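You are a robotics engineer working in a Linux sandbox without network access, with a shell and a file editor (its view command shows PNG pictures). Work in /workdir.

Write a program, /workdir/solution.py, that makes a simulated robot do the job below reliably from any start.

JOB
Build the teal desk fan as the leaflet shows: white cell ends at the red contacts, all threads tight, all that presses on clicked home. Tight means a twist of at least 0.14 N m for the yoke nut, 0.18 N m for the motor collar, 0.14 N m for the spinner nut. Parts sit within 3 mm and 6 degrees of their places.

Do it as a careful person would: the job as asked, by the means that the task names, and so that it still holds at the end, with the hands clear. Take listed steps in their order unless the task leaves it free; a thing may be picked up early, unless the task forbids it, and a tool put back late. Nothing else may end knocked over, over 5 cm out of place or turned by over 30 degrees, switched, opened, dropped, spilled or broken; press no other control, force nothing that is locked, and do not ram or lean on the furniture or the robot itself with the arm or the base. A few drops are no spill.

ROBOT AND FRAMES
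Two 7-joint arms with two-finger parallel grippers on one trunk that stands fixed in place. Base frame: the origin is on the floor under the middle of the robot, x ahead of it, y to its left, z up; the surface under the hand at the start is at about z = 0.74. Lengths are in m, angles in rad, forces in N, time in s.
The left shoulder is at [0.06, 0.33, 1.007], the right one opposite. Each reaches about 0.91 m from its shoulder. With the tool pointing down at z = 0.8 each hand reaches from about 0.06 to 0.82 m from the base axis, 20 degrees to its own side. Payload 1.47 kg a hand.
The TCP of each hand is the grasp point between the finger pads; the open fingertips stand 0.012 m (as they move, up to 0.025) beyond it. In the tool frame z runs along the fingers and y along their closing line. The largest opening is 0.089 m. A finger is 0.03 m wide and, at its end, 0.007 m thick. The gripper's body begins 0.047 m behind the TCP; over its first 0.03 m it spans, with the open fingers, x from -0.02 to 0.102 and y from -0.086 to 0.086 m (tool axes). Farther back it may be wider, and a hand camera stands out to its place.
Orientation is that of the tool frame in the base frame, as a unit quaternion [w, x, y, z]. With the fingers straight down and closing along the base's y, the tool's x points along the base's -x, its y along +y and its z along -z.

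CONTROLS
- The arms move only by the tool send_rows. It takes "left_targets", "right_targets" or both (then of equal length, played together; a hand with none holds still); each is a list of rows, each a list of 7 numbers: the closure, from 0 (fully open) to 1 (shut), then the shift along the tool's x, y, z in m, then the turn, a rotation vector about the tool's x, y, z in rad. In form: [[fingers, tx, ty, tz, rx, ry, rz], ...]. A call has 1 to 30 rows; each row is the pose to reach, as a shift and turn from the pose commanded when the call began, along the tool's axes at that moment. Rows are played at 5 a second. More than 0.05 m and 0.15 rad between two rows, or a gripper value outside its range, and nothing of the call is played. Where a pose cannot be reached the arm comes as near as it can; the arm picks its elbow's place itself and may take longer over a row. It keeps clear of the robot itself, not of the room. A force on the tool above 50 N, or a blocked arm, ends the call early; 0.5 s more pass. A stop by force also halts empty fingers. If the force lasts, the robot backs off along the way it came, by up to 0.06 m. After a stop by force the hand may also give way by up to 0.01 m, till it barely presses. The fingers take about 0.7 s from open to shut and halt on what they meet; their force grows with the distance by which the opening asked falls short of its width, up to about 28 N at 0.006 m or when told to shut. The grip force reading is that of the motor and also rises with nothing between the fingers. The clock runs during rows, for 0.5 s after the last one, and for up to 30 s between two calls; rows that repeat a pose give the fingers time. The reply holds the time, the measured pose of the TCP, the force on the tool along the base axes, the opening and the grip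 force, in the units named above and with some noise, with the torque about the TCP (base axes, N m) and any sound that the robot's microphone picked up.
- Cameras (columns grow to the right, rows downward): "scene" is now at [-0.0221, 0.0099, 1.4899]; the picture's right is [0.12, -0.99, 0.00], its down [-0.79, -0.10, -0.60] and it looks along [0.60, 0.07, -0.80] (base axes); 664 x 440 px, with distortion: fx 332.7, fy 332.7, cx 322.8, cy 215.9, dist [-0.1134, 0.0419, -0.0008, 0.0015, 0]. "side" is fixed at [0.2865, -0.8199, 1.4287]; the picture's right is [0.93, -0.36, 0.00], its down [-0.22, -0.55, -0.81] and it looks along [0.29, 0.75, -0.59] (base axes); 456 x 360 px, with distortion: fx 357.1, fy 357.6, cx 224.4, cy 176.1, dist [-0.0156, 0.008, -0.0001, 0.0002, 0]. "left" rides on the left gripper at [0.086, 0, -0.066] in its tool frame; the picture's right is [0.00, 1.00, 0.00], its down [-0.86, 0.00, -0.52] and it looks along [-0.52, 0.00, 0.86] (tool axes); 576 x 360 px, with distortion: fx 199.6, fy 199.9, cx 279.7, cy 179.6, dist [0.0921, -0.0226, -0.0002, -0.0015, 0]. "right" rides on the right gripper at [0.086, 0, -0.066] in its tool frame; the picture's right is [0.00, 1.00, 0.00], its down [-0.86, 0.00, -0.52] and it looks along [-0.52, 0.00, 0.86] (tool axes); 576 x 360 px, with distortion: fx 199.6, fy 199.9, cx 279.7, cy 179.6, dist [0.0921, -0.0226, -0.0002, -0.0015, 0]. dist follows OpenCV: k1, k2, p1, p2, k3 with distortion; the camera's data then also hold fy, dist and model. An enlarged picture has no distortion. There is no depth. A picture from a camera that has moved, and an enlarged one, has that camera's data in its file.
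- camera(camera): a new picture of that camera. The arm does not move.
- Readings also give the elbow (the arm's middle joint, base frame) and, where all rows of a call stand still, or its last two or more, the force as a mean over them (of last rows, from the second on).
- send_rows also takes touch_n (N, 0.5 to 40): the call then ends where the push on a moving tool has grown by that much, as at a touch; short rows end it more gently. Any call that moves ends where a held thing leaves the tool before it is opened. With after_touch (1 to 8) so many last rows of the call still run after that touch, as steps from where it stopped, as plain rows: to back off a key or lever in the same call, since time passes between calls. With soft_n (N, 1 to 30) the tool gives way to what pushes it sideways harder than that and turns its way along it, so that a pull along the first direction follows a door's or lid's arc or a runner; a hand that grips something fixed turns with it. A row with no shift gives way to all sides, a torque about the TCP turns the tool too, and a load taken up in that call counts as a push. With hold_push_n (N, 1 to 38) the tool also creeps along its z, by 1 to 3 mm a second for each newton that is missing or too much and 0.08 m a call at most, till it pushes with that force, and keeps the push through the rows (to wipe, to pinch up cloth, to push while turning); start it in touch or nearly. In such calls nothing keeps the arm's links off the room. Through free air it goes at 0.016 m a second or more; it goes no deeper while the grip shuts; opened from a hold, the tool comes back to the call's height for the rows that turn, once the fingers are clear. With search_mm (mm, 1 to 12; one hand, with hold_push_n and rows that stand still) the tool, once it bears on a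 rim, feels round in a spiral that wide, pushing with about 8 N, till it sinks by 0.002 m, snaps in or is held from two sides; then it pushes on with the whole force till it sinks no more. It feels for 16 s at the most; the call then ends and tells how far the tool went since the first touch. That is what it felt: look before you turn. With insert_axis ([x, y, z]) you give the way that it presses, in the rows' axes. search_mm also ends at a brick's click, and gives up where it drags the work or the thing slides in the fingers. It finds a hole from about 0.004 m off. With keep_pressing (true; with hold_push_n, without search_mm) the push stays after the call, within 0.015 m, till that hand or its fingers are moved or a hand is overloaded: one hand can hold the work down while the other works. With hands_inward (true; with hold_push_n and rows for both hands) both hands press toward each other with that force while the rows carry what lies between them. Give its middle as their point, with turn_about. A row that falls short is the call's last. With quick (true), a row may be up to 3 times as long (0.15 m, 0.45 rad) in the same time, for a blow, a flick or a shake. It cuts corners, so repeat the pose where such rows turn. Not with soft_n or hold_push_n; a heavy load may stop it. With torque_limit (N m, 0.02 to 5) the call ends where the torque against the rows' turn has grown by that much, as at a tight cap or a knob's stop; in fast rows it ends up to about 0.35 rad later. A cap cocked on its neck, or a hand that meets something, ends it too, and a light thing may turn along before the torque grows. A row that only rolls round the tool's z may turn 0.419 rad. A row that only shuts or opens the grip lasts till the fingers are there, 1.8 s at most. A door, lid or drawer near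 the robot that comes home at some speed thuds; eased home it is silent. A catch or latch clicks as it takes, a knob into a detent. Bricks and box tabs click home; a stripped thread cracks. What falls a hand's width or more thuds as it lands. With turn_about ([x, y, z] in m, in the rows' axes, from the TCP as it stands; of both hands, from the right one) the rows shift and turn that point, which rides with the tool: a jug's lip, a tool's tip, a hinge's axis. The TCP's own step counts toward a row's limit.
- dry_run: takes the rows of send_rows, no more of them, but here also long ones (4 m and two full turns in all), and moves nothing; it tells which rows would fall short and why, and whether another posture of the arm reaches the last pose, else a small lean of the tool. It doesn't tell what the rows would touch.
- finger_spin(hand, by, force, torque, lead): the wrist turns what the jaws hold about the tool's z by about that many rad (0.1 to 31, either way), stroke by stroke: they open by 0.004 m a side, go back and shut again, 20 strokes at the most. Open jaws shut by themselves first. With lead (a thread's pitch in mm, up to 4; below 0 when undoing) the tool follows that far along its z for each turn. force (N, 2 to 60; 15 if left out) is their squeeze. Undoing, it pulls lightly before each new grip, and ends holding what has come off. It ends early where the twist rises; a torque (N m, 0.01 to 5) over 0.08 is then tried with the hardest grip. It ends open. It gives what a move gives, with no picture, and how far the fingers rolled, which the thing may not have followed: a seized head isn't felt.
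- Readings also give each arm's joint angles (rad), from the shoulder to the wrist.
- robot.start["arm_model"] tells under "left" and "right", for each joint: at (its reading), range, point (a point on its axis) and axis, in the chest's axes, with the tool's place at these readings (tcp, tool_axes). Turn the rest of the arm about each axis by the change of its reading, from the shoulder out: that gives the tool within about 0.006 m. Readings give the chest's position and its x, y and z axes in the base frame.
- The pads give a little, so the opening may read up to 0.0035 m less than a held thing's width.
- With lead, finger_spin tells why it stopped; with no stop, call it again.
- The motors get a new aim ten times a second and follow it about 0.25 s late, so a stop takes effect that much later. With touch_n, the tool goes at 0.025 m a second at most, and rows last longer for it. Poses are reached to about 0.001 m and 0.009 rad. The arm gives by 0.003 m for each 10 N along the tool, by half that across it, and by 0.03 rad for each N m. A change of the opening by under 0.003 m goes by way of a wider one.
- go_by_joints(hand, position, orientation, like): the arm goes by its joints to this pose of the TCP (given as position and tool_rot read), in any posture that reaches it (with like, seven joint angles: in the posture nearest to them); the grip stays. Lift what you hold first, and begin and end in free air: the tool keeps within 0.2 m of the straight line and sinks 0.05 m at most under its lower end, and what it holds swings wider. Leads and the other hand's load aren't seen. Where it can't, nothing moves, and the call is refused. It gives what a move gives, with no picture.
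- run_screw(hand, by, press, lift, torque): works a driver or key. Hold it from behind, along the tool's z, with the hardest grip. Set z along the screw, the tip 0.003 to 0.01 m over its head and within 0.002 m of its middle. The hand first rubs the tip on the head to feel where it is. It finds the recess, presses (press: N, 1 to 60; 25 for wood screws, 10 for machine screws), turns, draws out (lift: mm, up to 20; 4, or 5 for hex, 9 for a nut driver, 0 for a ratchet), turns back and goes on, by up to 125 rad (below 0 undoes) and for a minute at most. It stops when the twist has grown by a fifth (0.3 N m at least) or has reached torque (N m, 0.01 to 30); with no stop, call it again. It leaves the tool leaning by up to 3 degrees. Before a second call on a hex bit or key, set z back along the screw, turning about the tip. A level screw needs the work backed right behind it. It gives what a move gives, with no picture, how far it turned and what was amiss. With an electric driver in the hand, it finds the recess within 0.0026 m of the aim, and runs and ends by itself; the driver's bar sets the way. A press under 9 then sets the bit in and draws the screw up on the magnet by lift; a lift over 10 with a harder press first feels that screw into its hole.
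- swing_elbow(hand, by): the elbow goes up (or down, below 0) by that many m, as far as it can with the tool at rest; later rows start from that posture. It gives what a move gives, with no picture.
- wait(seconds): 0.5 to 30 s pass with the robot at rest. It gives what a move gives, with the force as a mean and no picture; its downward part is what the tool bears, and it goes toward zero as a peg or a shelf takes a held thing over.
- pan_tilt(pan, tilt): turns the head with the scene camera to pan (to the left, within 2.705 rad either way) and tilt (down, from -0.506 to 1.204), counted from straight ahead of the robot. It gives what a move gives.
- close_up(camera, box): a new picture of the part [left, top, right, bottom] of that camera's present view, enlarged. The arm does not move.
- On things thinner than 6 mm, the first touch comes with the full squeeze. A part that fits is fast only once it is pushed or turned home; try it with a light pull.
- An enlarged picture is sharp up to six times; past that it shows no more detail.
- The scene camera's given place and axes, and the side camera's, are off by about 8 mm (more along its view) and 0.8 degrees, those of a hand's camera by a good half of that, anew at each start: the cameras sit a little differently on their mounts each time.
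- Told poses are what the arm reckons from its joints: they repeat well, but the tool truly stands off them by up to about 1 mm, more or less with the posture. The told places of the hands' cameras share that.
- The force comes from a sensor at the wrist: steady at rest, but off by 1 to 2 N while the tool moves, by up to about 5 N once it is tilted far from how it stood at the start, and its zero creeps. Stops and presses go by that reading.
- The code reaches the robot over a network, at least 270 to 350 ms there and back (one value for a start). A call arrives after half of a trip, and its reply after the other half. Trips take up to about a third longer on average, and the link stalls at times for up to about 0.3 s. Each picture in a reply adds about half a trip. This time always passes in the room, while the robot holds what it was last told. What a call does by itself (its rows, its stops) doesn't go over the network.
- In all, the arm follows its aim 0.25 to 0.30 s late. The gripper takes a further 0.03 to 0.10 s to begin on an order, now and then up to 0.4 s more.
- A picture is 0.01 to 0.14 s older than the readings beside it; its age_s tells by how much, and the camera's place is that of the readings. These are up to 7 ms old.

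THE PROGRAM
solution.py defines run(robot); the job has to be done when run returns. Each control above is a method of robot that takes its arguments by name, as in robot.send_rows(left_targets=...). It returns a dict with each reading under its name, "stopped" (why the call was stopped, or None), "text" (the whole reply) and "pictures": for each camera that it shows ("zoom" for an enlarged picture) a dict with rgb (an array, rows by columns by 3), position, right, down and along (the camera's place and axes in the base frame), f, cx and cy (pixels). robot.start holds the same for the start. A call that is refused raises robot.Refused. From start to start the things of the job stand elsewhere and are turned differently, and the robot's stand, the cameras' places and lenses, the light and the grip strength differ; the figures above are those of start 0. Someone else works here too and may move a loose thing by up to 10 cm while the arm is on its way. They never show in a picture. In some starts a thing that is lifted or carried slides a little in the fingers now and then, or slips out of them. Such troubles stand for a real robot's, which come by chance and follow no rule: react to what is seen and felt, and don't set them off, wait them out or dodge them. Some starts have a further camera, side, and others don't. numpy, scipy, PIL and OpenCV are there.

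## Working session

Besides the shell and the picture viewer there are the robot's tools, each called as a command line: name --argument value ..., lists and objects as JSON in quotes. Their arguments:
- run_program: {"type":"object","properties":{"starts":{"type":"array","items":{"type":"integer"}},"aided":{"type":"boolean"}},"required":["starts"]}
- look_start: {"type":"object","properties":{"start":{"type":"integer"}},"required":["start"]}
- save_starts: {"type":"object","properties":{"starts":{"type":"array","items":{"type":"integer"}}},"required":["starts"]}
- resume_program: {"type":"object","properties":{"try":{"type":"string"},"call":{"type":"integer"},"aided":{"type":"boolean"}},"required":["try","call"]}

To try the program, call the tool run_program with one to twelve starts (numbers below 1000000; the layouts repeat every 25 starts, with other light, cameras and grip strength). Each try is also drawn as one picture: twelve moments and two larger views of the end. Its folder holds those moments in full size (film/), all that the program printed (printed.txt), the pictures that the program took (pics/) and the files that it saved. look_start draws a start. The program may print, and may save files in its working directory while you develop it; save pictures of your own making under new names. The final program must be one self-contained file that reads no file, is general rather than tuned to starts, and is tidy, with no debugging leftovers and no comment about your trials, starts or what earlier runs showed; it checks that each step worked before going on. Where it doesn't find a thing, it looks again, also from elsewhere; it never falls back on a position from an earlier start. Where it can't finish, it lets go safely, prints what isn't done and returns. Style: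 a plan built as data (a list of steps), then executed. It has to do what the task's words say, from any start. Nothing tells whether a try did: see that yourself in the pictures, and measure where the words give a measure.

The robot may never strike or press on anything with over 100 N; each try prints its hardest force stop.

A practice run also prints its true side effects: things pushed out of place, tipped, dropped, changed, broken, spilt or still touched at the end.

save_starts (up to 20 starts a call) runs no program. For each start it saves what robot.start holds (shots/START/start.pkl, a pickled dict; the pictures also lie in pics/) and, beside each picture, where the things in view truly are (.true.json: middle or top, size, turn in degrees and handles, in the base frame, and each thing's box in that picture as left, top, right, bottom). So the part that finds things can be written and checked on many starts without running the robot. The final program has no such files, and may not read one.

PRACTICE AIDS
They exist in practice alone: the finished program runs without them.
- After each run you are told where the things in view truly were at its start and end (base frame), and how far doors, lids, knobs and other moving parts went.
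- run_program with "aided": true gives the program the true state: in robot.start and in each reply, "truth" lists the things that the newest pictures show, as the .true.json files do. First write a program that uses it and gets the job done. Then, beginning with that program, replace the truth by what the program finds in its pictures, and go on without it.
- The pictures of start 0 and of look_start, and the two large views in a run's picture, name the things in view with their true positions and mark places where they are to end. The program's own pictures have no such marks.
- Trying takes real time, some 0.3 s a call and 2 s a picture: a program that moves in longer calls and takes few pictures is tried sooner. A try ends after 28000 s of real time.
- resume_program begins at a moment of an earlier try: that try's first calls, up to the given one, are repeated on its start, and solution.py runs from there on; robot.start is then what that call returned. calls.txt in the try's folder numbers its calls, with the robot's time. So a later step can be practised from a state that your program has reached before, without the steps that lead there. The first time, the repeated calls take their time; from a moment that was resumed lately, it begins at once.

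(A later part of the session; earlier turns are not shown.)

run_program --starts '[133,134,135,136,137,138,139,140,141,142,143,144]'

```text
start 133: the program ran to its end; ended at 1336 s after 734 calls; force stops 0; side effects: none; picture: runs/037_start133/film.png
truly, at the start (base frame, m): desk fan base middle [0.729, -0.232, 0.75], turned 100.0 degrees; steel weight middle [0.674, -0.532, 0.75], turned -89.0 degrees; steel weight middle [0.57, -0.573, 0.75], turned 9.0 degrees; fan yoke middle [0.785, -0.432, 0.795], turned -89.0 degrees; fan drum middle [0.793, 0.058, 0.766], turned -91.0 degrees; fan motor middle [0.507, -0.192, 0.767], turned 172.0 degrees; desk fan impeller middle [0.405, 0.237, 0.749], turned 137.0 degrees; fan cell middle [0.652, -0.41, 0.749], turned 140.0 degrees; fan cell middle [0.523, -0.326, 0.749], turned -81.0 degrees; dial board middle [0.904, -0.429, 0.758], turned 122.0 degrees; base shell middle [0.564, -0.047, 0.765], turned -156.0 degrees; control knob middle [0.733, -0.394, 0.747], turned 159.0 degrees; control knob middle [0.698, -0.041, 0.747], turned -86.0 degrees; yoke nut middle [0.674, -0.478, 0.748], turned 179.0 degrees; pivot clip middle [0.522, -0.26, 0.747], turned -152.0 degrees; pivot clip middle [0.571, -0.481, 0.747], turned -159.0 degrees
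truly, at the end (base frame, m): desk fan base middle [0.439, 0.097, 0.75], turned -92.0 degrees; steel weight middle [0.451, 0.046, 0.754], turned 88.0 degrees; steel weight middle [0.455, 0.148, 0.754], turned 88.0 degrees; fan yoke middle [0.453, 0.097, 0.829], turned -92.0 degrees; fan drum middle [0.454, 0.097, 0.866], turned -92.0 degrees; fan motor middle [0.454, 0.097, 0.871], turned 87.0 degrees; desk fan impeller middle [0.454, 0.097, 0.88], turned 167.0 degrees; fan cell middle [0.435, 0.097, 0.757], turned -92.0 degrees; fan cell middle [0.469, 0.096, 0.758], turned -92.0 degrees; dial board middle [0.397, 0.098, 0.766], turned 88.0 degrees; base shell middle [0.439, 0.097, 0.772], turned -92.0 degrees; control knob middle [0.396, 0.076, 0.782], turned -98.0 degrees; control knob middle [0.398, 0.12, 0.782], turned -117.0 degrees; yoke nut middle [0.453, 0.096, 0.788], turned -108.0 degrees; pivot clip middle [0.45, 0.021, 0.887], turned -92.0 degrees; pivot clip middle [0.457, 0.173, 0.887], turned -92.0 degrees
All steps are done.
calls 734 real 2793 cpu 93

start 134: the program ran to its end; ended at 1251 s after 691 calls; force stops 0; side effects: none; picture: runs/037_start134/film.png
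truly, at the start (base frame, m): desk fan base middle [0.618, -0.023, 0.75], turned -124.0 degrees; steel weight middle [0.649, -0.17, 0.75], turned 37.0 degrees; steel weight middle [0.347, -0.371, 0.75], turned 33.0 degrees; fan yoke middle [0.754, -0.377, 0.795], turned -87.0 degrees; fan drum middle [0.732, 0.217, 0.766], turned -99.0 degrees; fan motor middle [0.359, -0.115, 0.767], turned 38.0 degrees; desk fan impeller middle [0.483, 0.346, 0.749], turned -1.0 degrees; fan cell middle [0.452, -0.046, 0.749], turned -89.0 degrees; fan cell middle [0.531, -0.228, 0.755], turned -68.0 degrees; dial board middle [0.368, -0.211, 0.758], turned -69.0 degrees; base shell middle [0.552, 0.168, 0.765], turned -79.0 degrees; control knob middle [0.594, -0.279, 0.747], turned -7.0 degrees; control knob middle [0.797, -0.032, 0.747], turned 137.0 degrees; yoke nut middle [0.688, -0.348, 0.748], turned 68.0 degrees; pivot clip middle [0.847, -0.382, 0.747], turned -11.0 degrees; pivot clip middle [0.656, -0.267, 0.747], turned 69.0 degrees
truly, at the end (base frame, m): desk fan base middle [0.394, 0.091, 0.75], turned -91.0 degrees; steel weight middle [0.407, 0.04, 0.754], turned 89.0 degrees; steel weight middle [0.409, 0.142, 0.754], turned 88.0 degrees; fan yoke middle [0.407, 0.09, 0.829], turned -92.0 degrees; fan drum middle [0.407, 0.09, 0.866], turned -92.0 degrees; fan motor middle [0.407, 0.09, 0.871], turned 88.0 degrees; desk fan impeller middle [0.407, 0.09, 0.88], turned 26.0 degrees; fan cell middle [0.39, 0.091, 0.758], turned -91.0 degrees; fan cell middle [0.424, 0.09, 0.757], turned -92.0 degrees; dial board middle [0.352, 0.092, 0.766], turned -91.0 degrees; base shell middle [0.394, 0.091, 0.772], turned -91.0 degrees; control knob middle [0.352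, 0.114, 0.782], turned -16.0 degrees; control knob middle [0.351, 0.07, 0.782], turned -166.0 degrees; yoke nut middle [0.408, 0.09, 0.788], turned 125.0 degrees; pivot clip middle [0.41, 0.166, 0.887], turned 88.0 degrees; pivot clip middle [0.405, 0.014, 0.887], turned 88.0 degrees
knob: the knob1 is not where it was seen
All steps are done.
calls 691 real 2631 cpu 91

start 135: the program ran to its end; ended at 1264 s after 704 calls; force stops 0; side effects: none; picture: runs/037_start135/film.png
truly, at the start (base frame, m): desk fan base middle [0.6, -0.01, 0.75], turned -90.0 degrees; steel weight middle [0.756, -0.058, 0.75], turned 114.0 degrees; steel weight middle [0.661, -0.192, 0.75], turned -115.0 degrees; fan yoke middle [0.814, -0.373, 0.795], turned -114.0 degrees; fan drum middle [0.748, 0.161, 0.766], turned -93.0 degrees; fan motor middle [0.545, -0.313, 0.767], turned -166.0 degrees; desk fan impeller middle [0.523, 0.383, 0.749], turned 60.0 degrees; fan cell middle [0.556, -0.186, 0.755], turned -94.0 degrees; fan cell middle [0.418, -0.049, 0.749], turned -154.0 degrees; dial board middle [0.59, -0.444, 0.758], turned 43.0 degrees; base shell middle [0.531, 0.164, 0.765], turned -91.0 degrees; control knob middle [0.494, -0.072, 0.747], turned -113.0 degrees; control knob middle [0.347, -0.273, 0.747], turned -56.0 degrees; yoke nut middle [0.77, 0.002, 0.748], turned 38.0 degrees; pivot clip middle [0.642, -0.378, 0.747], turned -141.0 degrees; pivot clip middle [0.672, -0.121, 0.747], turned -97.0 degrees
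truly, at the end (base frame, m): desk fan base middle [0.382, 0.074, 0.75], turned -91.0 degrees; steel weight middle [0.395, 0.023, 0.754], turned -92.0 degrees; steel weight middle [0.397, 0.125, 0.754], turned -92.0 degrees; fan yoke middle [0.395, 0.074, 0.829], turned -91.0 degrees; fan drum middle [0.395, 0.075, 0.866], turned -91.0 degrees; fan motor middle [0.396, 0.075, 0.871], turned -93.0 degrees; desk fan impeller middle [0.395, 0.075, 0.88], turned 25.0 degrees; fan cell middle [0.412, 0.074, 0.758], turned -92.0 degrees; fan cell middle [0.378, 0.075, 0.757], turned -91.0 degrees; dial board middle [0.34, 0.076, 0.766], turned 88.0 degrees; base shell middle [0.382, 0.074, 0.772], turned -91.0 degrees; control knob middle [0.339, 0.054, 0.782], turned -175.0 degrees; control knob middle [0.34, 0.098, 0.782], turned -73.0 degrees; yoke nut middle [0.396, 0.074, 0.788], turned -160.0 degrees; pivot clip middle [0.394, -0.002, 0.887], turned -92.0 degrees; pivot clip middle [0.397, 0.15, 0.887], turned -91.0 degrees
All steps are done.
calls 704 real 2632 cpu 91

start 136: the program ran to its end; ended at 658 s after 409 calls; force stops 0; side effects: df cradle was pushed out of place; df yoke is still touched; picture: runs/037_start136/film.png
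truly, at the start (base frame, m): desk fan base middle [0.588, 0.1, 0.75], turned -90.0 degrees; steel weight middle [0.449, -0.232, 0.75], turned -144.0 degrees; steel weight middle [0.719, -0.007, 0.75], turned 39.0 degrees; fan yoke middle [0.738, -0.272, 0.795], turned -62.0 degrees; fan drum middle [0.672, 0.263, 0.766], turned 173.0 degrees; fan motor middle [0.732, -0.138, 0.767], turned 131.0 degrees; desk fan impeller middle [0.47, 0.457, 0.749], turned 157.0 degrees; fan cell middle [0.613, -0.12, 0.749], turned 76.0 degrees; fan cell middle [0.597, -0.019, 0.749], turned -51.0 degrees; dial board middle [0.39, -0.093, 0.758], turned -34.0 degrees; base shell middle [0.407, 0.162, 0.765], turned 70.0 degrees; control knob middle [0.539, 0.214, 0.747], turned 179.0 degrees; control knob middle [0.626, -0.204, 0.747], turned 32.0 degrees; yoke nut middle [0.694, 0.147, 0.748], turned 165.0 degrees; pivot clip middle [0.522, -0.235, 0.747], turned -61.0 degrees; pivot clip middle [0.618, -0.31, 0.747], turned 74.0 degrees
truly, at the end (base frame, m): desk fan base middle [0.695, -0.356, 0.75], turned -103.0 degrees; steel weight middle [0.721, -0.309, 0.754], turned -103.0 degrees; steel weight middle [0.698, -0.408, 0.754], turned -103.0 degrees; fan yoke middle [0.603, 0.056, 0.83], turned -54.0 degrees; fan drum middle [0.672, 0.263, 0.766], turned 173.0 degrees; fan motor middle [0.732, -0.138, 0.767], turned 131.0 degrees; desk fan impeller middle [0.47, 0.457, 0.749], turned 157.0 degrees; fan cell middle [0.691, -0.355, 0.758], turned -103.0 degrees; fan cell middle [0.725, -0.362, 0.758], turned -103.0 degrees; dial board middle [0.654, -0.346, 0.766], turned -103.0 degrees; base shell middle [0.695, -0.356, 0.772], turned -103.0 degrees; control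 knob middle [0.659, -0.325, 0.782], turned -180.0 degrees; control knob middle [0.65, -0.367, 0.782], turned 169.0 degrees; yoke nut middle [0.694, 0.147, 0.748], turned 165.0 degrees; pivot clip middle [0.532, -0.491, 0.747], turned -114.0 degrees; pivot clip middle [0.746, -0.29, 0.747], turned -103.0 degrees
yoke: the yoke does not go home
yoke: something lies under the yoke
yoke: something lies under the yoke
yoke: something lies under the yoke
yoke: something lies under the yoke
yoke: something lies under the yoke
yoke: something lies under the yoke
yoke: there is no free place for the yoke
yoke: there is no free place for the yoke
yoke: there is no free place for the yoke
yoke: there is no free place for the yoke
yoke: there is no free place for the yoke
yoke: there is no free place for the yoke
yoke: there is no free place for the yoke
yoke: there is no free place for the yoke
yoke: there is no free place for the yoke
yoke: there is no free place for the yoke
yoke: there is no free place for the yoke
yoke: there is no free place for the yoke
yoke: there is no free place for the yoke
clearing the right hand: there is no free place for the yoke
clearing the right hand: there is no free place for the yoke
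clearing the right hand: there is no free place for the yoke
Not done: yoke, yoke nut, drum, clip, clip, motor, motor collar, impeller, spinner nut, yoke square on the shell, grille, cap.
calls 409 real 1281 cpu 75

start 137: the program ran to its end; ended at 1459 s after 782 calls; force stops 0; side effects: none; picture: runs/037_start137/film.png
truly, at the start (base frame, m): desk fan base middle [0.6, -0.06, 0.75], turned -90.0 degrees; steel weight middle [0.391, -0.308, 0.75], turned 120.0 degrees; steel weight middle [0.656, -0.451, 0.75], turned -113.0 degrees; fan yoke middle [0.762, -0.431, 0.795], turned -83.0 degrees; fan drum middle [0.743, 0.127, 0.766], turned -87.0 degrees; fan motor middle [0.383, -0.139, 0.767], turned -45.0 degrees; desk fan impeller middle [0.438, 0.355, 0.749], turned 88.0 degrees; fan cell middle [0.489, -0.307, 0.749], turned 16.0 degrees; fan cell middle [0.508, -0.093, 0.749], turned 83.0 degrees; dial board middle [0.424, -0.497, 0.758], turned -153.0 degrees; base shell middle [0.482, 0.115, 0.765], turned -67.0 degrees; control knob middle [0.642, -0.261, 0.747], turned -72.0 degrees; control knob middle [0.739, -0.128, 0.747], turned -37.0 degrees; yoke nut middle [0.782, -0.075, 0.748], turned 64.0 degrees; pivot clip middle [0.589, -0.362, 0.747], turned -95.0 degrees; pivot clip middle [0.501, -0.451, 0.747], turned -102.0 degrees
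truly, at the end (base frame, m): desk fan base middle [0.409, 0.044, 0.75], turned -92.0 degrees; steel weight middle [0.421, -0.007, 0.754], turned 88.0 degrees; steel weight middle [0.424, 0.094, 0.754], turned 88.0 degrees; fan yoke middle [0.423, 0.044, 0.829], turned -93.0 degrees; fan drum middle [0.422, 0.044, 0.866], turned 87.0 degrees; fan motor middle [0.422, 0.044, 0.871], turned 87.0 degrees; desk fan impeller middle [0.422, 0.043, 0.88], turned 102.0 degrees; fan cell middle [0.405, 0.045, 0.758], turned -92.0 degrees; fan cell middle [0.439, 0.043, 0.758], turned -92.0 degrees; dial board middle [0.367, 0.046, 0.766], turned -92.0 degrees; base shell middle [0.409, 0.044, 0.772], turned -92.0 degrees; control knob middle [0.368, 0.068, 0.782], turned -74.0 degrees; control knob middle [0.366, 0.024, 0.782], turned -99.0 degrees; yoke nut middle [0.423, 0.044, 0.788], turned 101.0 degrees; pivot clip middle [0.427, 0.12, 0.887], turned -94.0 degrees; pivot clip middle [0.419, -0.032, 0.887], turned 87.0 degrees
weight: the weight1 has slipped out of the fingers
weight: the weight1 has slipped out of the fingers
All steps are done.
calls 782 real 3003 cpu 96

start 138: the program ran to its end; ended at 1384 s after 754 calls; force stops 0; side effects: none; picture: runs/037_start138/film.png
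truly, at the start (base frame, m): desk fan base middle [0.6, 0.09, 0.75], turned -90.0 degrees; steel weight middle [0.691, -0.017, 0.75], turned 178.0 degrees; steel weight middle [0.829, -0.224, 0.75], turned 10.0 degrees; fan yoke middle [0.757, -0.202, 0.795], turned -79.0 degrees; fan drum middle [0.705, 0.304, 0.766], turned -93.0 degrees; fan motor middle [0.294, -0.021, 0.767], turned 156.0 degrees; desk fan impeller middle [0.471, 0.48, 0.749], turned -8.0 degrees; fan cell middle [0.455, -0.128, 0.749], turned -102.0 degrees; fan cell middle [0.586, -0.068, 0.757], turned 82.0 degrees; dial board middle [0.382, -0.105, 0.758], turned -163.0 degrees; base shell middle [0.543, 0.281, 0.765], turned 90.0 degrees; control knob middle [0.462, 0.159, 0.747], turned -54.0 degrees; control knob middle [0.534, -0.317, 0.747], turned 15.0 degrees; yoke nut middle [0.409, 0.022, 0.748], turned -89.0 degrees; pivot clip middle [0.666, -0.168, 0.747], turned -148.0 degrees; pivot clip middle [0.666, -0.237, 0.747], turned -72.0 degrees
truly, at the end (base frame, m): desk fan base middle [0.41, 0.021, 0.75], turned -91.0 degrees; steel weight middle [0.425, 0.071, 0.754], turned -91.0 degrees; steel weight middle [0.424, -0.03, 0.754], turned -91.0 degrees; fan yoke middle [0.424, 0.021, 0.829], turned -91.0 degrees; fan drum middle [0.424, 0.022, 0.866], turned -91.0 degrees; fan motor middle [0.423, 0.022, 0.871], turned 89.0 degrees; desk fan impeller middle [0.423, 0.023, 0.88], turned -47.0 degrees; fan cell middle [0.406, 0.021, 0.758], turned -90.0 degrees; fan cell middle [0.44, 0.021, 0.758], turned -91.0 degrees; dial board middle [0.368, 0.022, 0.766], turned 90.0 degrees; base shell middle [0.41, 0.021, 0.772], turned -91.0 degrees; control knob middle [0.368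, 0.044, 0.782], turned -26.0 degrees; control knob middle [0.368, 0.0, 0.782], turned 15.0 degrees; yoke nut middle [0.424, 0.021, 0.788], turned 13.0 degrees; pivot clip middle [0.425, 0.097, 0.887], turned -91.0 degrees; pivot clip middle [0.423, -0.055, 0.887], turned 88.0 degrees
cell: the fingers did not get the cell2
cell: the fingers did not get the cell2
drum: the drum is no longer under the hand as it seemed to be
All steps are done.
calls 754 real 2994 cpu 98

start 139: the program ran to its end; ended at 1305 s after 722 calls; force stops 0; side effects: none; picture: runs/037_start139/film.png
truly, at the start (base frame, m): desk fan base middle [0.579, 0.106, 0.75], turned -89.0 degrees; steel weight middle [0.572, 0.223, 0.75], turned 169.0 degrees; steel weight middle [0.683, -0.312, 0.75], turned -130.0 degrees; fan yoke middle [0.746, -0.293, 0.795], turned -89.0 degrees; fan drum middle [0.708, 0.312, 0.766], turned -97.0 degrees; fan motor middle [0.538, -0.261, 0.767], turned 159.0 degrees; desk fan impeller middle [0.469, 0.459, 0.749], turned 133.0 degrees; fan cell middle [0.589, -0.08, 0.755], turned -57.0 degrees; fan cell middle [0.459, -0.204, 0.749], turned 22.0 degrees; dial board middle [0.439, -0.038, 0.758], turned 86.0 degrees; base shell middle [0.378, 0.233, 0.765], turned 9.0 degrees; control knob middle [0.791, 0.034, 0.747], turned 110.0 degrees; control knob middle [0.871, -0.271, 0.747], turned 12.0 degrees; yoke nut middle [0.665, -0.018, 0.748], turned 111.0 degrees; pivot clip middle [0.595, -0.303, 0.747], turned -76.0 degrees; pivot clip middle [0.593, -0.356, 0.747], turned 44.0 degrees
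truly, at the end (base frame, m): desk fan base middle [0.37, 0.002, 0.75], turned -91.0 degrees; steel weight middle [0.385, 0.053, 0.754], turned 89.0 degrees; steel weight middle [0.383, -0.05, 0.754], turned -91.0 degrees; fan yoke middle [0.384, 0.002, 0.829], turned -92.0 degrees; fan drum middle [0.384, 0.002, 0.866], turned -92.0 degrees; fan motor middle [0.384, 0.002, 0.871], turned 88.0 degrees; desk fan impeller middle [0.384, 0.001, 0.88], turned 96.0 degrees; fan cell middle [0.4, 0.001, 0.758], turned -91.0 degrees; fan cell middle [0.366, 0.002, 0.758], turned -91.0 degrees; dial board middle [0.328, 0.003, 0.766], turned 89.0 degrees; base shell middle [0.37, 0.002, 0.772], turned -91.0 degrees; control knob middle [0.328, 0.025, 0.782], turned -175.0 degrees; control knob middle [0.327, -0.019, 0.782], turned 71.0 degrees; yoke nut middle [0.384, 0.002, 0.788], turned 151.0 degrees; pivot clip middle [0.386, 0.078, 0.887], turned -92.0 degrees; pivot clip middle [0.382, -0.074, 0.887], turned 88.0 degrees
base: the board is no longer under the hand as it seemed to be
base: the board is not where it was seen
All steps are done.
calls 722 real 2808 cpu 97

start 140: the program ran to its end; ended at 1339 s after 747 calls; force stops 0; side effects: none; picture: runs/037_start140/film.png
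truly, at the start (base frame, m): desk fan base middle [0.606, 0.194, 0.75], turned -93.0 degrees; steel weight middle [0.732, 0.029, 0.75], turned -63.0 degrees; steel weight middle [0.454, 0.058, 0.75], turned 72.0 degrees; fan yoke middle [0.757, -0.205, 0.795], turned -87.0 degrees; fan drum middle [0.718, 0.381, 0.766], turned -82.0 degrees; fan motor middle [0.632, -0.165, 0.767], turned -1.0 degrees; desk fan impeller middle [0.436, 0.468, 0.749], turned 23.0 degrees; fan cell middle [0.477, 0.124, 0.749], turned -112.0 degrees; fan cell middle [0.434, -0.015, 0.749], turned 74.0 degrees; dial board middle [0.311, -0.074, 0.758], turned -26.0 degrees; base shell middle [0.414, 0.267, 0.765], turned 122.0 degrees; control knob middle [0.558, 0.299, 0.747], turned 3.0 degrees; control knob middle [0.658, -0.267, 0.747], turned 104.0 degrees; yoke nut middle [0.702, -0.17, 0.748], turned -115.0 degrees; pivot clip middle [0.568, -0.163, 0.747], turned 142.0 degrees; pivot clip middle [0.314, 0.024, 0.747], turned 154.0 degrees
truly, at the end (base frame, m): desk fan base middle [0.445, -0.105, 0.75], turned -92.0 degrees; steel weight middle [0.457, -0.157, 0.754], turned -92.0 degrees; steel weight middle [0.461, -0.055, 0.754], turned 89.0 degrees; fan yoke middle [0.459, -0.106, 0.829], turned -92.0 degrees; fan drum middle [0.46, -0.106, 0.866], turned -92.0 degrees; fan motor middle [0.46, -0.106, 0.871], turned -92.0 degrees; desk fan impeller middle [0.459, -0.106, 0.88], turned 25.0 degrees; fan cell middle [0.441, -0.105, 0.758], turned -92.0 degrees; fan cell middle [0.475, -0.106, 0.757], turned -92.0 degrees; dial board middle [0.403, -0.104, 0.766], turned -92.0 degrees; base shell middle [0.445, -0.105, 0.772], turned -92.0 degrees; control knob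 middle [0.404, -0.082, 0.782], turned -5.0 degrees; control knob middle [0.402, -0.126, 0.782], turned 73.0 degrees; yoke nut middle [0.459, -0.106, 0.788], turned -88.0 degrees; pivot clip middle [0.457, -0.182, 0.887], turned 87.0 degrees; pivot clip middle [0.462, -0.03, 0.887], turned 89.0 degrees
knob: the knob1 is not where it was seen
All steps are done.
calls 747 real 2928 cpu 88

start 141: the program ran to its end; ended at 1328 s after 711 calls; force stops 0; side effects: none; picture: runs/037_start141/film.png
truly, at the start (base frame, m): desk fan base middle [0.603, -0.031, 0.75], turned -91.0 degrees; steel weight middle [0.395, -0.237, 0.75], turned 31.0 degrees; steel weight middle [0.659, -0.473, 0.75], turned -84.0 degrees; fan yoke middle [0.756, -0.306, 0.795], turned -83.0 degrees; fan drum middle [0.724, 0.198, 0.766], turned -87.0 degrees; fan motor middle [0.74, -0.042, 0.767], turned -73.0 degrees; desk fan impeller middle [0.549, 0.379, 0.749], turned 26.0 degrees; fan cell middle [0.625, -0.311, 0.749], turned -155.0 degrees; fan cell middle [0.423, -0.106, 0.749], turned -19.0 degrees; dial board middle [0.508, -0.079, 0.758], turned 86.0 degrees; base shell middle [0.408, 0.08, 0.765], turned -24.0 degrees; control knob middle [0.52, -0.351, 0.747], turned 38.0 degrees; control knob middle [0.554, 0.119, 0.747], turned -65.0 degrees; yoke nut middle [0.507, -0.462, 0.748], turned -95.0 degrees; pivot clip middle [0.671, -0.264, 0.747], turned 29.0 degrees; pivot clip middle [0.66, -0.512, 0.747], turned 128.0 degrees
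truly, at the end (base frame, m): desk fan base middle [0.413, 0.023, 0.75], turned -92.0 degrees; steel weight middle [0.429, 0.074, 0.754], turned 88.0 degrees; steel weight middle [0.425, -0.028, 0.754], turned 87.0 degrees; fan yoke middle [0.427, 0.023, 0.829], turned -93.0 degrees; fan drum middle [0.427, 0.023, 0.866], turned -93.0 degrees; fan motor middle [0.427, 0.024, 0.871], turned -93.0 degrees; desk fan impeller middle [0.427, 0.024, 0.88], turned 24.0 degrees; fan cell middle [0.443, 0.022, 0.758], turned -92.0 degrees; fan cell middle [0.409, 0.023, 0.757], turned -92.0 degrees; dial board middle [0.371, 0.025, 0.766], turned 88.0 degrees; base shell middle [0.413, 0.023, 0.772], turned -92.0 degrees; control knob middle [0.372, 0.047, 0.782], turned 34.0 degrees; control knob middle [0.37, 0.003, 0.782], turned -36.0 degrees; yoke nut middle [0.427, 0.022, 0.788], turned -21.0 degrees; pivot clip middle [0.423, -0.053, 0.887], turned 87.0 degrees; pivot clip middle [0.43, 0.099, 0.887], turned -93.0 degrees
weight: the weight1 has slipped out of the fingers
All steps are done.
calls 711 real 2795 cpu 86

start 142: the program ran to its end; ended at 1443 s after 782 calls; force stops 0; side effects: none; picture: runs/037_start142/film.png
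truly, at the start (base frame, m): desk fan base middle [0.6, 0.09, 0.75], turned -90.0 degrees; steel weight middle [0.473, 0.112, 0.75], turned 140.0 degrees; steel weight middle [0.419, -0.034, 0.75], turned 90.0 degrees; fan yoke middle [0.793, -0.282, 0.795], turned -113.0 degrees; fan drum middle [0.74, 0.265, 0.766], turned -90.0 degrees; fan motor middle [0.416, -0.083, 0.767], turned -30.0 degrees; desk fan impeller middle [0.591, 0.525, 0.749], turned 129.0 degrees; fan cell middle [0.583, -0.065, 0.755], turned -75.0 degrees; fan cell middle [0.494, -0.011, 0.749], turned -80.0 degrees; dial board middle [0.671, -0.032, 0.758], turned -5.0 degrees; base shell middle [0.525, 0.269, 0.765], turned 128.0 degrees; control knob middle [0.746, -0.129, 0.747], turned -155.0 degrees; control knob middle [0.489, -0.123, 0.747], turned 4.0 degrees; yoke nut middle [0.624, -0.297, 0.748], turned 6.0 degrees; pivot clip middle [0.733, 0.017, 0.747], turned 99.0 degrees; pivot clip middle [0.623, -0.148, 0.747], turned 118.0 degrees
truly, at the end (base frame, m): desk fan base middle [0.344, 0.086, 0.75], turned -87.0 degrees; steel weight middle [0.356, 0.137, 0.754], turned -88.0 degrees; steel weight middle [0.36, 0.035, 0.754], turned 93.0 degrees; fan yoke middle [0.358, 0.086, 0.829], turned -87.0 degrees; fan drum middle [0.358, 0.086, 0.866], turned -87.0 degrees; fan motor middle [0.358, 0.086, 0.871], turned -87.0 degrees; desk fan impeller middle [0.358, 0.086, 0.88], turned 107.0 degrees; fan cell middle [0.374, 0.087, 0.757], turned -87.0 degrees; fan cell middle [0.34, 0.085, 0.757], turned -87.0 degrees; dial board middle [0.302, 0.083, 0.766], turned -87.0 degrees; base shell middle [0.344, 0.086, 0.772], turned -87.0 degrees; control knob middle [0.303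, 0.061, 0.782], turned 133.0 degrees; control knob middle [0.301, 0.105, 0.782], turned -24.0 degrees; yoke nut middle [0.358, 0.086, 0.788], turned 68.0 degrees; pivot clip middle [0.354, 0.162, 0.887], turned -87.0 degrees; pivot clip middle [0.361, 0.01, 0.887], turned -87.0 degrees
base: the base has slipped out of the fingers
weight: the weight1 has slipped out of the fingers
weight: the weight1 has slipped out of the fingers
All steps are done.
calls 782 real 2928 cpu 100

start 143: the program ran to its end; ended at 1457 s after 771 calls; force stops 0; side effects: none; picture: runs/037_start143/film.png
truly, at the start (base frame, m): desk fan base middle [0.491, -0.048, 0.75], turned -10.0 degrees; steel weight middle [0.378, -0.185, 0.75], turned 3.0 degrees; steel weight middle [0.382, -0.268, 0.75], turned 96.0 degrees; fan yoke middle [0.736, -0.367, 0.795], turned -83.0 degrees; fan drum middle [0.736, 0.184, 0.766], turned -179.0 degrees; fan motor middle [0.65, -0.02, 0.767], turned -81.0 degrees; desk fan impeller middle [0.592, 0.391, 0.749], turned 82.0 degrees; fan cell middle [0.677, -0.135, 0.749], turned 157.0 degrees; fan cell middle [0.448, -0.226, 0.749], turned -8.0 degrees; dial board middle [0.58, -0.489, 0.758], turned -114.0 degrees; base shell middle [0.571, 0.177, 0.765], turned -89.0 degrees; control knob middle [0.617, -0.082, 0.747], turned 38.0 degrees; control knob middle [0.763, -0.194, 0.747], turned 151.0 degrees; yoke nut middle [0.836, -0.413, 0.748], turned -93.0 degrees; pivot clip middle [0.615, -0.193, 0.747], turned 56.0 degrees; pivot clip middle [0.92, -0.334, 0.747], turned 3.0 degrees
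truly, at the end (base frame, m): desk fan base middle [0.411, 0.002, 0.75], turned -92.0 degrees; steel weight middle [0.427, 0.053, 0.754], turned 88.0 degrees; steel weight middle [0.424, -0.049, 0.754], turned 88.0 degrees; fan yoke middle [0.426, 0.002, 0.829], turned -93.0 degrees; fan drum middle [0.425, 0.002, 0.866], turned -92.0 degrees; fan motor middle [0.426, 0.002, 0.871], turned -93.0 degrees; desk fan impeller middle [0.426, 0.002, 0.88], turned 96.0 degrees; fan cell middle [0.441, 0.002, 0.757], turned -92.0 degrees; fan cell middle [0.407, 0.003, 0.758], turned -91.0 degrees; dial board middle [0.369, 0.004, 0.766], turned -92.0 degrees; base shell middle [0.411, 0.002, 0.772], turned -92.0 degrees; control knob middle [0.37, 0.026, 0.782], turned 7.0 degrees; control knob middle [0.369, -0.018, 0.782], turned -12.0 degrees; yoke nut middle [0.425, 0.002, 0.788], turned 11.0 degrees; pivot clip middle [0.422, -0.074, 0.887], turned -93.0 degrees; pivot clip middle [0.429, 0.078, 0.887], turned 87.0 degrees
base: the base has slipped out of the fingers
yoke nut: the nut has slipped out of the fingers
All steps are done.
calls 771 real 3110 cpu 111

start 144: the program ran to its end; ended at 1302 s after 705 calls; force stops 0; side effects: none; picture: runs/037_start144/film.png
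truly, at the start (base frame, m): desk fan base middle [0.603, -0.008, 0.75], turned -87.0 degrees; steel weight middle [0.448, -0.001, 0.75], turned 125.0 degrees; steel weight middle [0.5, -0.382, 0.75], turned -164.0 degrees; fan yoke middle [0.769, -0.292, 0.795], turned -83.0 degrees; fan drum middle [0.731, 0.172, 0.766], turned -83.0 degrees; fan motor middle [0.637, -0.288, 0.767], turned -78.0 degrees; desk fan impeller middle [0.573, 0.235, 0.749], turned -90.0 degrees; fan cell middle [0.397, -0.161, 0.749], turned -80.0 degrees; fan cell middle [0.466, -0.067, 0.749], turned 146.0 degrees; dial board middle [0.689, -0.49, 0.758], turned -168.0 degrees; base shell middle [0.394, 0.135, 0.765], turned 69.0 degrees; control knob middle [0.595, 0.149, 0.747], turned 156.0 degrees; control knob middle [0.456, -0.439, 0.747], turned -39.0 degrees; yoke nut middle [0.619, -0.129, 0.748], turned 100.0 degrees; pivot clip middle [0.706, -0.141, 0.747], turned -177.0 degrees; pivot clip middle [0.566, -0.361, 0.747], turned 69.0 degrees
truly, at the end (base frame, m): desk fan base middle [0.317, -0.026, 0.75], turned -92.0 degrees; steel weight middle [0.329, -0.078, 0.754], turned 88.0 degrees; steel weight middle [0.333, 0.025, 0.754], turned -92.0 degrees; fan yoke middle [0.332, -0.027, 0.829], turned -92.0 degrees; fan drum middle [0.331, -0.027, 0.866], turned 88.0 degrees; fan motor middle [0.331, -0.027, 0.871], turned -92.0 degrees; desk fan impeller middle [0.33, -0.027, 0.88], turned -47.0 degrees; fan cell middle [0.347, -0.027, 0.757], turned -92.0 degrees; fan cell middle [0.313, -0.026, 0.758], turned -92.0 degrees; dial board middle [0.275, -0.024, 0.766], turned -92.0 degrees; base shell middle [0.317, -0.026, 0.772], turned -92.0 degrees; control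 knob middle [0.274, -0.046, 0.782], turned -131.0 degrees; control knob middle [0.276, -0.002, 0.782], turned -26.0 degrees; yoke nut middle [0.331, -0.026, 0.788], turned 141.0 degrees; pivot clip middle [0.329, -0.103, 0.887], turned -92.0 degrees; pivot clip middle [0.335, 0.049, 0.887], turned 87.0 degrees
cell: the cell1 is no longer under the hand as it seemed to be
cell: the cell1 is not where it was seen
All steps are done.
calls 705 real 2745 cpu 87
```

View /workdir/runs/037_start136/film.png

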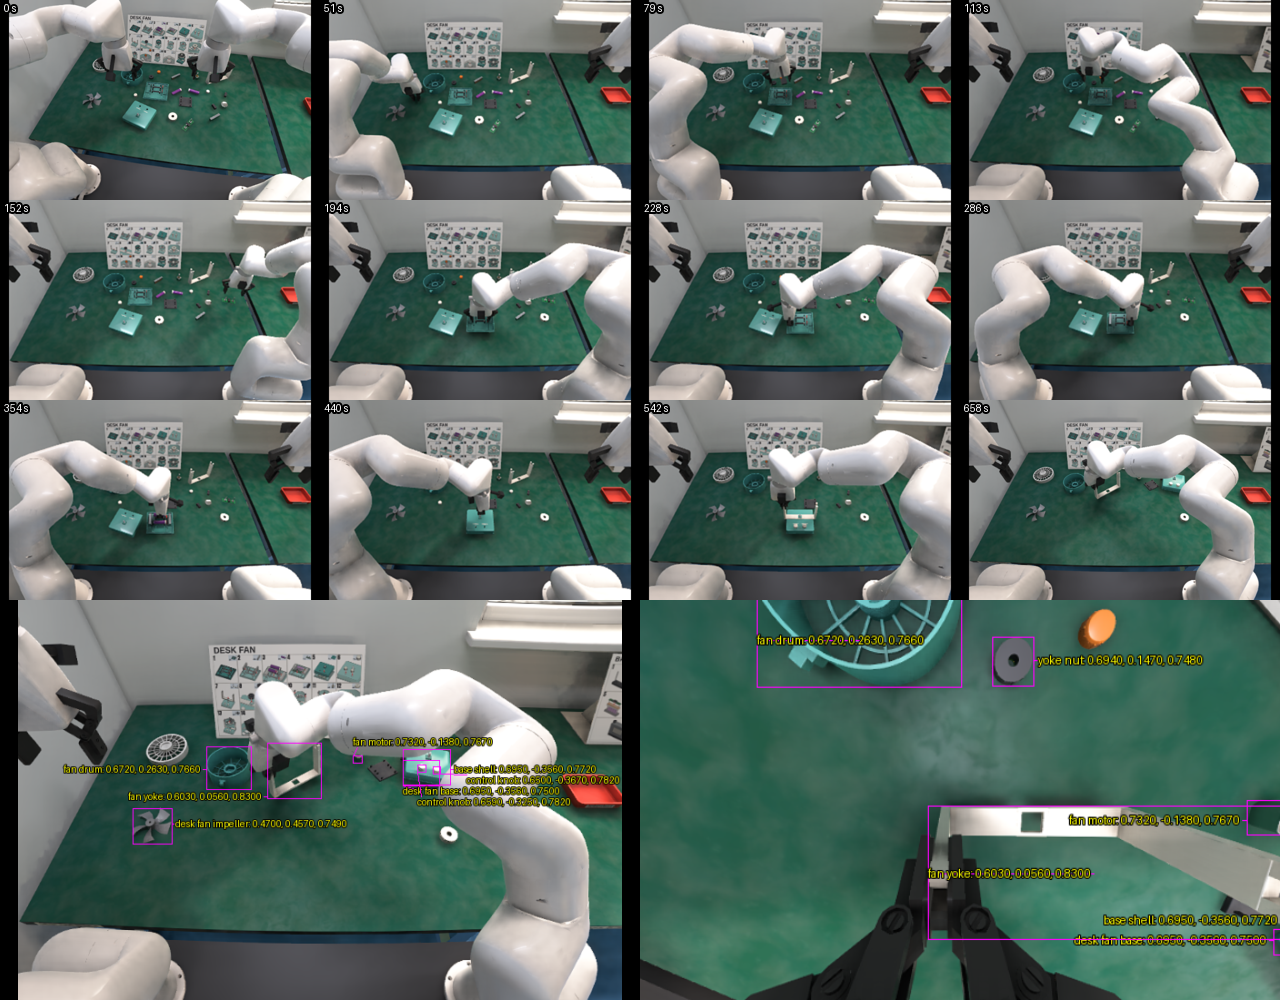

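```bash
cd /workdir; awk '/=== STEP 11/,/=== STEP 12/' runs/037_start136/log.txt | grep -vE "SWUNG \[" | cut -c1-190 | head -90
```

```text
[302 514s] === STEP 11 yoke 
[304 518s] CHANGES 0.55 [(645, 409, 19, 11, 135.5), (619, 357, 8, 7, 42.0), (498, 357, 18, 9, 126.5), (658, 356, 6, 8, 34.5), (631, 355, 10, 8, 62.5), (134, 353, 8, 8, 49.0), (302, 264, 61, 
[306 521s] spot yoke 0.93 #71
[306 521s] spot motor 0.64 #72
[306 521s] spot clip1 0.90 #73
[306 521s] spot clip2 0.88 #74
[308 525s] last look yoke 0.76 1.00 [0.02 0.08 0.   0.   0.   0.81] #75
[310 530s] shut yoke 8.00 8.00 [-0.1 -0.1  0.3] None 
[313 534s] held yoke firm 0.52 0.57 0.58 [ 1.59 -0.25 -0.23 -0.56 -6.48 -3.14] #76
[314 534s] locate shell 0.59 0.68 [0.46 0.17 0.   0.   0.   3.61] 1.22 #77
[316 539s] lower [-0.43  0.36 24.54] [-0.2  0.2  0.7] [] stopped in row 5 (right hand): the force on the tool changed by as much as was asked; the commanded pose now lies on the row's line, 
[317 540s] press 23.76 [-0.43  0.36 24.54] [-0.1  0.1  0.6] [] 
[318 541s] press 22.98 [-0.43  0.46 24.44] [-0.4  0.   2.1] [] 
[319 542s] press 22.05 [-0.33  0.56 24.34] [-0.3 -0.3  4.2] [] 
[319 542s] height 24.34 
[319 542s] NOT HOME 24.34 [] 
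[322 544s] held yoke firm 0.53 0.57 0.52 [ 0.36 -0.02 -0.02 -0.53 -1.74  2.31] #78
[323 544s] locate shell 0.63 0.69 [-0.38  0.19  0.    0.    0.    1.67] 1.15 #79
[325 549s] lower [ 0.5   0.1  24.67] [-0.2  0.1  0.7] [] stopped in row 5 (right hand): the force on the tool changed by as much as was asked; the commanded pose now lies on the row's line, 
[326 550s] press 23.88 [ 0.1   0.2  24.67] [ 0.9 -0.1  2.4] [] 
[327 551s] press 22.93 [ 0.    0.2  24.57] [0.7 0.4 2.9] [] 
[328 552s] press 21.93 [ 0.1   0.4  24.47] [0.2 0.1 4.3] [] 
[328 552s] height 24.47 
[328 552s] NOT HOME 24.47 [] 
[331 555s] held yoke firm 0.51 0.57 0.53 [ 0.22  0.02 -0.16 -0.79 -0.6   0.53] #80
[332 555s] locate shell 0.64 0.70 [-0.16  0.05  0.    0.    0.    0.52] 1.18 #81
[334 559s] lower [-0.58  0.02 24.71] [-0.8 -0.1  1.3] [] stopped in row 4 (right hand): the force on the tool changed by as much as was asked; the commanded pose now lies on the row's line, 
[335 560s] press 23.95 [-0.08  0.12 24.61] [-1.8 -0.4  2.1] [] 
[336 562s] press 23.12 [-0.38  0.22 24.61] [-1.9 -0.1  2.7] [] 
[337 563s] press 22.23 [-0.08  0.42 24.51] [-2.7 -0.3  4.2] [] 
[338 564s] press 21.19 [-0.08  0.72 24.51] [-2.2 -0.6  6. ] [] 
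[338 564s] height 24.51 
[338 564s] NOT HOME 24.51 [] 
[341 566s] held yoke firm 0.53 0.57 0.54 [ 0.02 -0.06  0.02 -0.03 -1.67  2.02] #82
[342 566s] locate shell 0.62 0.70 [-0.01  0.28  0.    0.    0.   -0.12] 1.21 #83
[344 571s] lower [ 0.68  0.28 24.83] [ 0.5 -0.1  1.1] [] stopped in row 5 (right hand): the force on the tool changed by as much as was asked; the commanded pose now lies on the row's line, 
[345 572s] press 24.08 [ 0.18  0.28 24.93] [1.4 0.  0.3] [] 
[346 573s] press 23.38 [ 0.38  0.48 24.83] [0.8 0.  2.3] [] 
[347 574s] press 22.53 [ 0.18  0.58 24.73] [1.  0.  4.2] [] 
[348 575s] press 21.49 [ 0.38  0.48 24.73] [0.7 0.6 5.8] [] 
[348 575s] height 24.73 
[348 575s] NOT HOME 24.73 [] 
[351 578s] held yoke firm 0.52 0.58 0.57 [ 0.6  -0.01 -0.01 -0.11  1.4   1.4 ] #84
[352 578s] locate shell 0.65 0.69 [ 0.37 -0.96  0.    0.    0.    2.1 ] 1.20 #85
[354 582s] lower [ 0.28  0.16 25.03] [0.5 0.3 1.2] [] stopped in row 4 (right hand): the force on the tool changed by as much as was asked; the commanded pose now lies on the row's line, as 
[355 583s] press 24.29 [ 0.28  0.06 25.03] [1.8 0.2 1.7] [] 
[356 584s] press 23.49 [ 0.08  0.06 24.93] [2.1 0.4 2.3] [] 
[357 585s] press 22.63 [ 0.38  0.26 24.83] [ 1.5 -0.1  4.5] [] 
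[358 586s] press 21.55 [ 0.58  0.46 24.73] [ 0.9 -0.2  6.6] [] 
[358 586s] height 24.73 
[358 586s] NOT HOME 24.73 [] 
[361 588s] held yoke firm 0.52 0.57 0.57 [ 0.22 -0.01 -0.02 -0.28  2.49  1.03] #86
[362 588s] locate shell 0.61 0.70 [ 0.33 -0.94  0.    0.    0.    3.79] 1.21 #87
[364 594s] lower [ 0.28 -0.   25.15] [0.8 0.5 1.1] [] stopped in row 3 (right hand): the force on the tool changed by as much as was asked; the commanded pose now lies on the row's line, as 
[365 595s] press 24.45 [ 0.18 -0.   25.15] [2.  0.2 2.1] [] 
[366 596s] press 23.64 [-0.12 -0.   25.15] [2.4 0.5 2.9] [] 
[367 597s] press 22.75 [ 0.18  0.3  24.95] [1.9 0.5 4.7] [] 
[368 598s] press 21.68 [-0.12  0.1  25.05] [1.6 0.7 6. ] [] 
[368 598s] height 25.05 
[368 598s] NOT HOME 25.05 [] 
[371 601s] held yoke firm 0.54 0.57 0.54 [ 0.43 -0.03  0.09 -0.07  3.18  3.09] #88
[372 601s] locate shell 0.66 0.68 [ 0.18 -1.03  0.    0.    0.    2.67] 1.18 #89
[374 606s] lower [ 0.48  0.05 27.75] [-0.4  0.8  0.2] [] stopped in row 4 (right hand): the force on the tool changed by as much as was asked; the commanded pose now lies on the row's line, 
[375 607s] press 27.03 [ 0.38  0.35 27.65] [-0.7  0.7  2.1] [] 
[376 608s] press 26.27 [ 0.38  0.35 27.55] [-0.3  1.   2.6] [] 
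[377 609s] press 25.46 [-0.22  0.75 27.15] [-0.7  1.7  4.1] [] 
[378 610s] press 24.50 [ 0.28  1.15 26.85] [-1.5  1.8  5.4] [] 
[379 612s] press 23.41 [-0.02  1.25 26.75] [-1.1  1.8  5.7] [] 
[379 612s] height 26.75 
[379 612s] NOT HOME 26.75 [] 
[380 613s] TROUBLE the yoke does not go home  
[383 616s] held yoke firm 0.29 0.37 0.46 [-1.23  0.26 -0.05  0.22 -1.09  0.82] #90
[384 618s] set down [12.74 12.77 48.55] [-0.4  0.8  0.2] 
[385 620s] TROUBLE something lies under the yoke  
[387 622s] held yoke firm 0.22 0.26 0.39 [ 0.97 -0.23  0.12 -0.17 -0.32  7.02] #91
[388 624s] set down [ 4.16 -6.61 40.75] [-0.9 -3.3  2.5] 
[389 625s] TROUBLE something lies under the yoke  
[391 628s] held yoke SWUNG 0.29 0.28 0.56 [  -9.39   -0.39   -0.9     2.56 -252.13   -5.8 ] #92
[392 632s] set down [0.77 0.3  7.79] [0.2 0.2 0.8] 
[393 634s] TROUBLE something lies under the yoke  
[396 637s] held yoke firm 0.56 0.56 0.76 [-0.17  0.1  -0.11 -0.34 -2.43 -3.15] #93
[398 641s] set down [0.35 0.68 7.67] [0.2 0.8 0.8] 
[399 642s] TROUBLE something lies under the yoke  
[401 644s] held yoke firm 0.54 0.55 0.75 [ 0.07 -0.03 -0.1   0.03 -0.06 -0.  ] #94
[403 648s] set down [0.36 0.55 7.98] [0.  0.2 0.7] 
[404 650s] TROUBLE something lies under the yoke  
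[406 652s] held yoke firm 0.56 0.57 0.74 [-0.05  0.05  0.05 -0.32  1.71  1.23] #95
[408 656s] set down [-1.4   1.97  7.71] [0.3 0.7 1. ] 
[409 658s] TROUBLE something lies under the yoke  
[409 658s] TROUBLE there is no free place for the yoke  
```

```bash
cd /workdir/dev; cat ck.py; ls ../runs/037_start136/fits | sed -n 70,100p; sed -n 1,210p ../src/shape.py | grep -n "def \|^class \|^[A-Z_]* =" ; grep -n "def fit_widely" -A32 ../src/*.py | cut -d- -f3-
```

```text
import sys,os,pickle
sys.path.insert(0,'/workdir/dev')
FILES=('geom','shape','parts','picture','detect','arm','world','eyes','grips','handler','builder')
os.makedirs('/tmp/ck',exist_ok=True); os.chdir('/tmp/ck')
for f in FILES: exec(compile(open(f'/workdir/src/{f}.py').read(),f'/workdir/src/{f}.py','exec'))
exec(open('/workdir/dev/hooks.py').read().replace('__CONFIG__','{}'))
from show import mont,lab
def trace(*a): print(*[round(x,3) if isinstance(x,float) else x for x in a if not isinstance(x,(Fit,Picture,Shape))])
def load(path):
    DEV['robot']=None
    b=Builder.__new__(Builder)
    b.__dict__.update(Loader(open('/workdir/runs/'+path,'rb')).load()[0]); DEV['builder']=b; b.__dict__.setdefault('balked',[])
    return b
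def loadfit(path):
    d=pickle.load(open('/workdir/runs/'+path,'rb'))
    t=d['told']
    p=Picture(dict(rgb=d['rgb'],position=t[:3,3],right=t[:3,0],down=t[:3,1],along=t[:3,2],f=d['f'],cx=d['centre'][0],cy=d['centre'][1]),inv(t)@d['camera'],d['cast'])
    for n,T in d['screens']:
        if n: p.screen(globals()[n],T)
        else: p.screen(fingers_shape(round(min(d['arms'],key=lambda a:norm(a[0][:3,3]-T[:3,3]))[1],3)),T)
    return p,d
def draw(im,pic,shape,T,col=(0,255,255),k=1,off=(0,0)):
    ev=EdgeView(shape,pic,inv(pic.camera)@T)
    for p in pic.project(apply(T,ev.points)):
        q=((p-off+0.5)*k-0.5)*16; cv2.circle(im,(int(q[0]),int(q[1])),10,col,-1,cv2.LINE_AA,4)
035_last look_weight2.jpg
036.pkl
036_held_weight2.jpg
037.pkl
037_locate_base.jpg
038.pkl
038_locate_weight2.jpg
039.pkl
039_spot_cell1.jpg
040.pkl
040_spot_rack.jpg
041.pkl
041_last look_cell1.jpg
042.pkl
042_held_cell1.jpg
043.pkl
043_locate_base.jpg
044.pkl
044_locate_cell1.jpg
045.pkl
045_spot_cell2.jpg
046.pkl
046_last look_cell2.jpg
047.pkl
047_held_cell2.jpg
048.pkl
048_locate_base.jpg
049.pkl
049_locate_cell2.jpg
050.pkl
050_spot_board.jpg
7:def oblong(width, depth, x=0.0, y=0.0, corner=0.0):
19:def disc(diameter, x=0.0, y=0.0, flats=None):
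30:class Solid:
37:    def __init__(self, outline, low, high, colour=None, holes=(), top=1.0, side=1.0, foot=0.3,
53:    def around(self, spacing):
61:    def heights(self, spacing):
65:    def covers(self, xy):
70:    def holds(self, points):
75:    def inside(self, spacing):
82:    def skin(self, spacing):
92:    def cloud(self, spacing):
98:    def edges(self, eye, spacing):
117:    def hides(self, points, eye):
136:class Sheet(Solid):
139:    def __init__(self, corners, colour, trust):
147:    def edges(self, eye, spacing):
155:def hidden_by(solids, points, eye):
163:def seen_edges(solids, eye, spacing, evenly):
180:class Shape:
183:    def __init__(self, period, *solids):
191:    def cloud(self):
194:    def holds(self, points):
198:    def core(self):
204:    def key(self):
../src/picture.py:176:def fit_widely(shape, picture, T, spread, frame=None):
    """Tries poses all over three times the spread, and fits the best of them."""
    frame = pose(apply(T, shape.middle)) if frame is None else frame
    rest, camera = inv(frame) @ T, inv(picture.camera) @ frame
    view = EdgeView(shape, picture, camera @ rest)
    sizes = np.array(spread) * (1, 1, 1, *[shape.radius] * 3)
    trials = 3 * TRIALS[:, np.argsort(np.argsort(-sizes))] * spread
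    count = int(3 * norm(sizes) / view.grain / view.STEP) + 1
    steep = np.sqrt(np.minimum(view.steepness(camera @ rest, count), 12 * view.NOISE))
    steep = maximum_filter1d(steep, 1 + 2 * int(0.2 * MM / view.grain / view.STEP), axis=1)
    slopes = np.array([view.misses(camera @ nudge(1e-6 * step) @ rest) for step in np.eye(6)]) / 1e-6
    moves = trials @ slopes / view.STEP
    merits = steep[np.arange(len(steep)), np.clip(np.rint(moves).astype(int) + count, 0, 2 * count)] @ view.trust
    best = fit(shape, [picture], T, spread, 1.5 * MM, frame)
    for _ in range(4):
        k = np.argmax(merits)
        other = fit(shape, [picture], T, spread, MM, frame, trials[k])
        best = other if other.agreement > best.agreement + 0.02 else best
        merits[np.linalg.norm((trials - trials[k]) * (1, 1, 1, *[shape.radius] * 3), axis=1) < 1.5 * MM] = 0
    return best


def on_level(shape, shift=20 * MM, turn=0.3, T=np.eye(4)):
    """The spread of a thing that rests on a level surface."""
    return (shift, shift, 0, 0, 0, turn if shape.period or abs(T[2, 2]) < 0.9 else 0)
```

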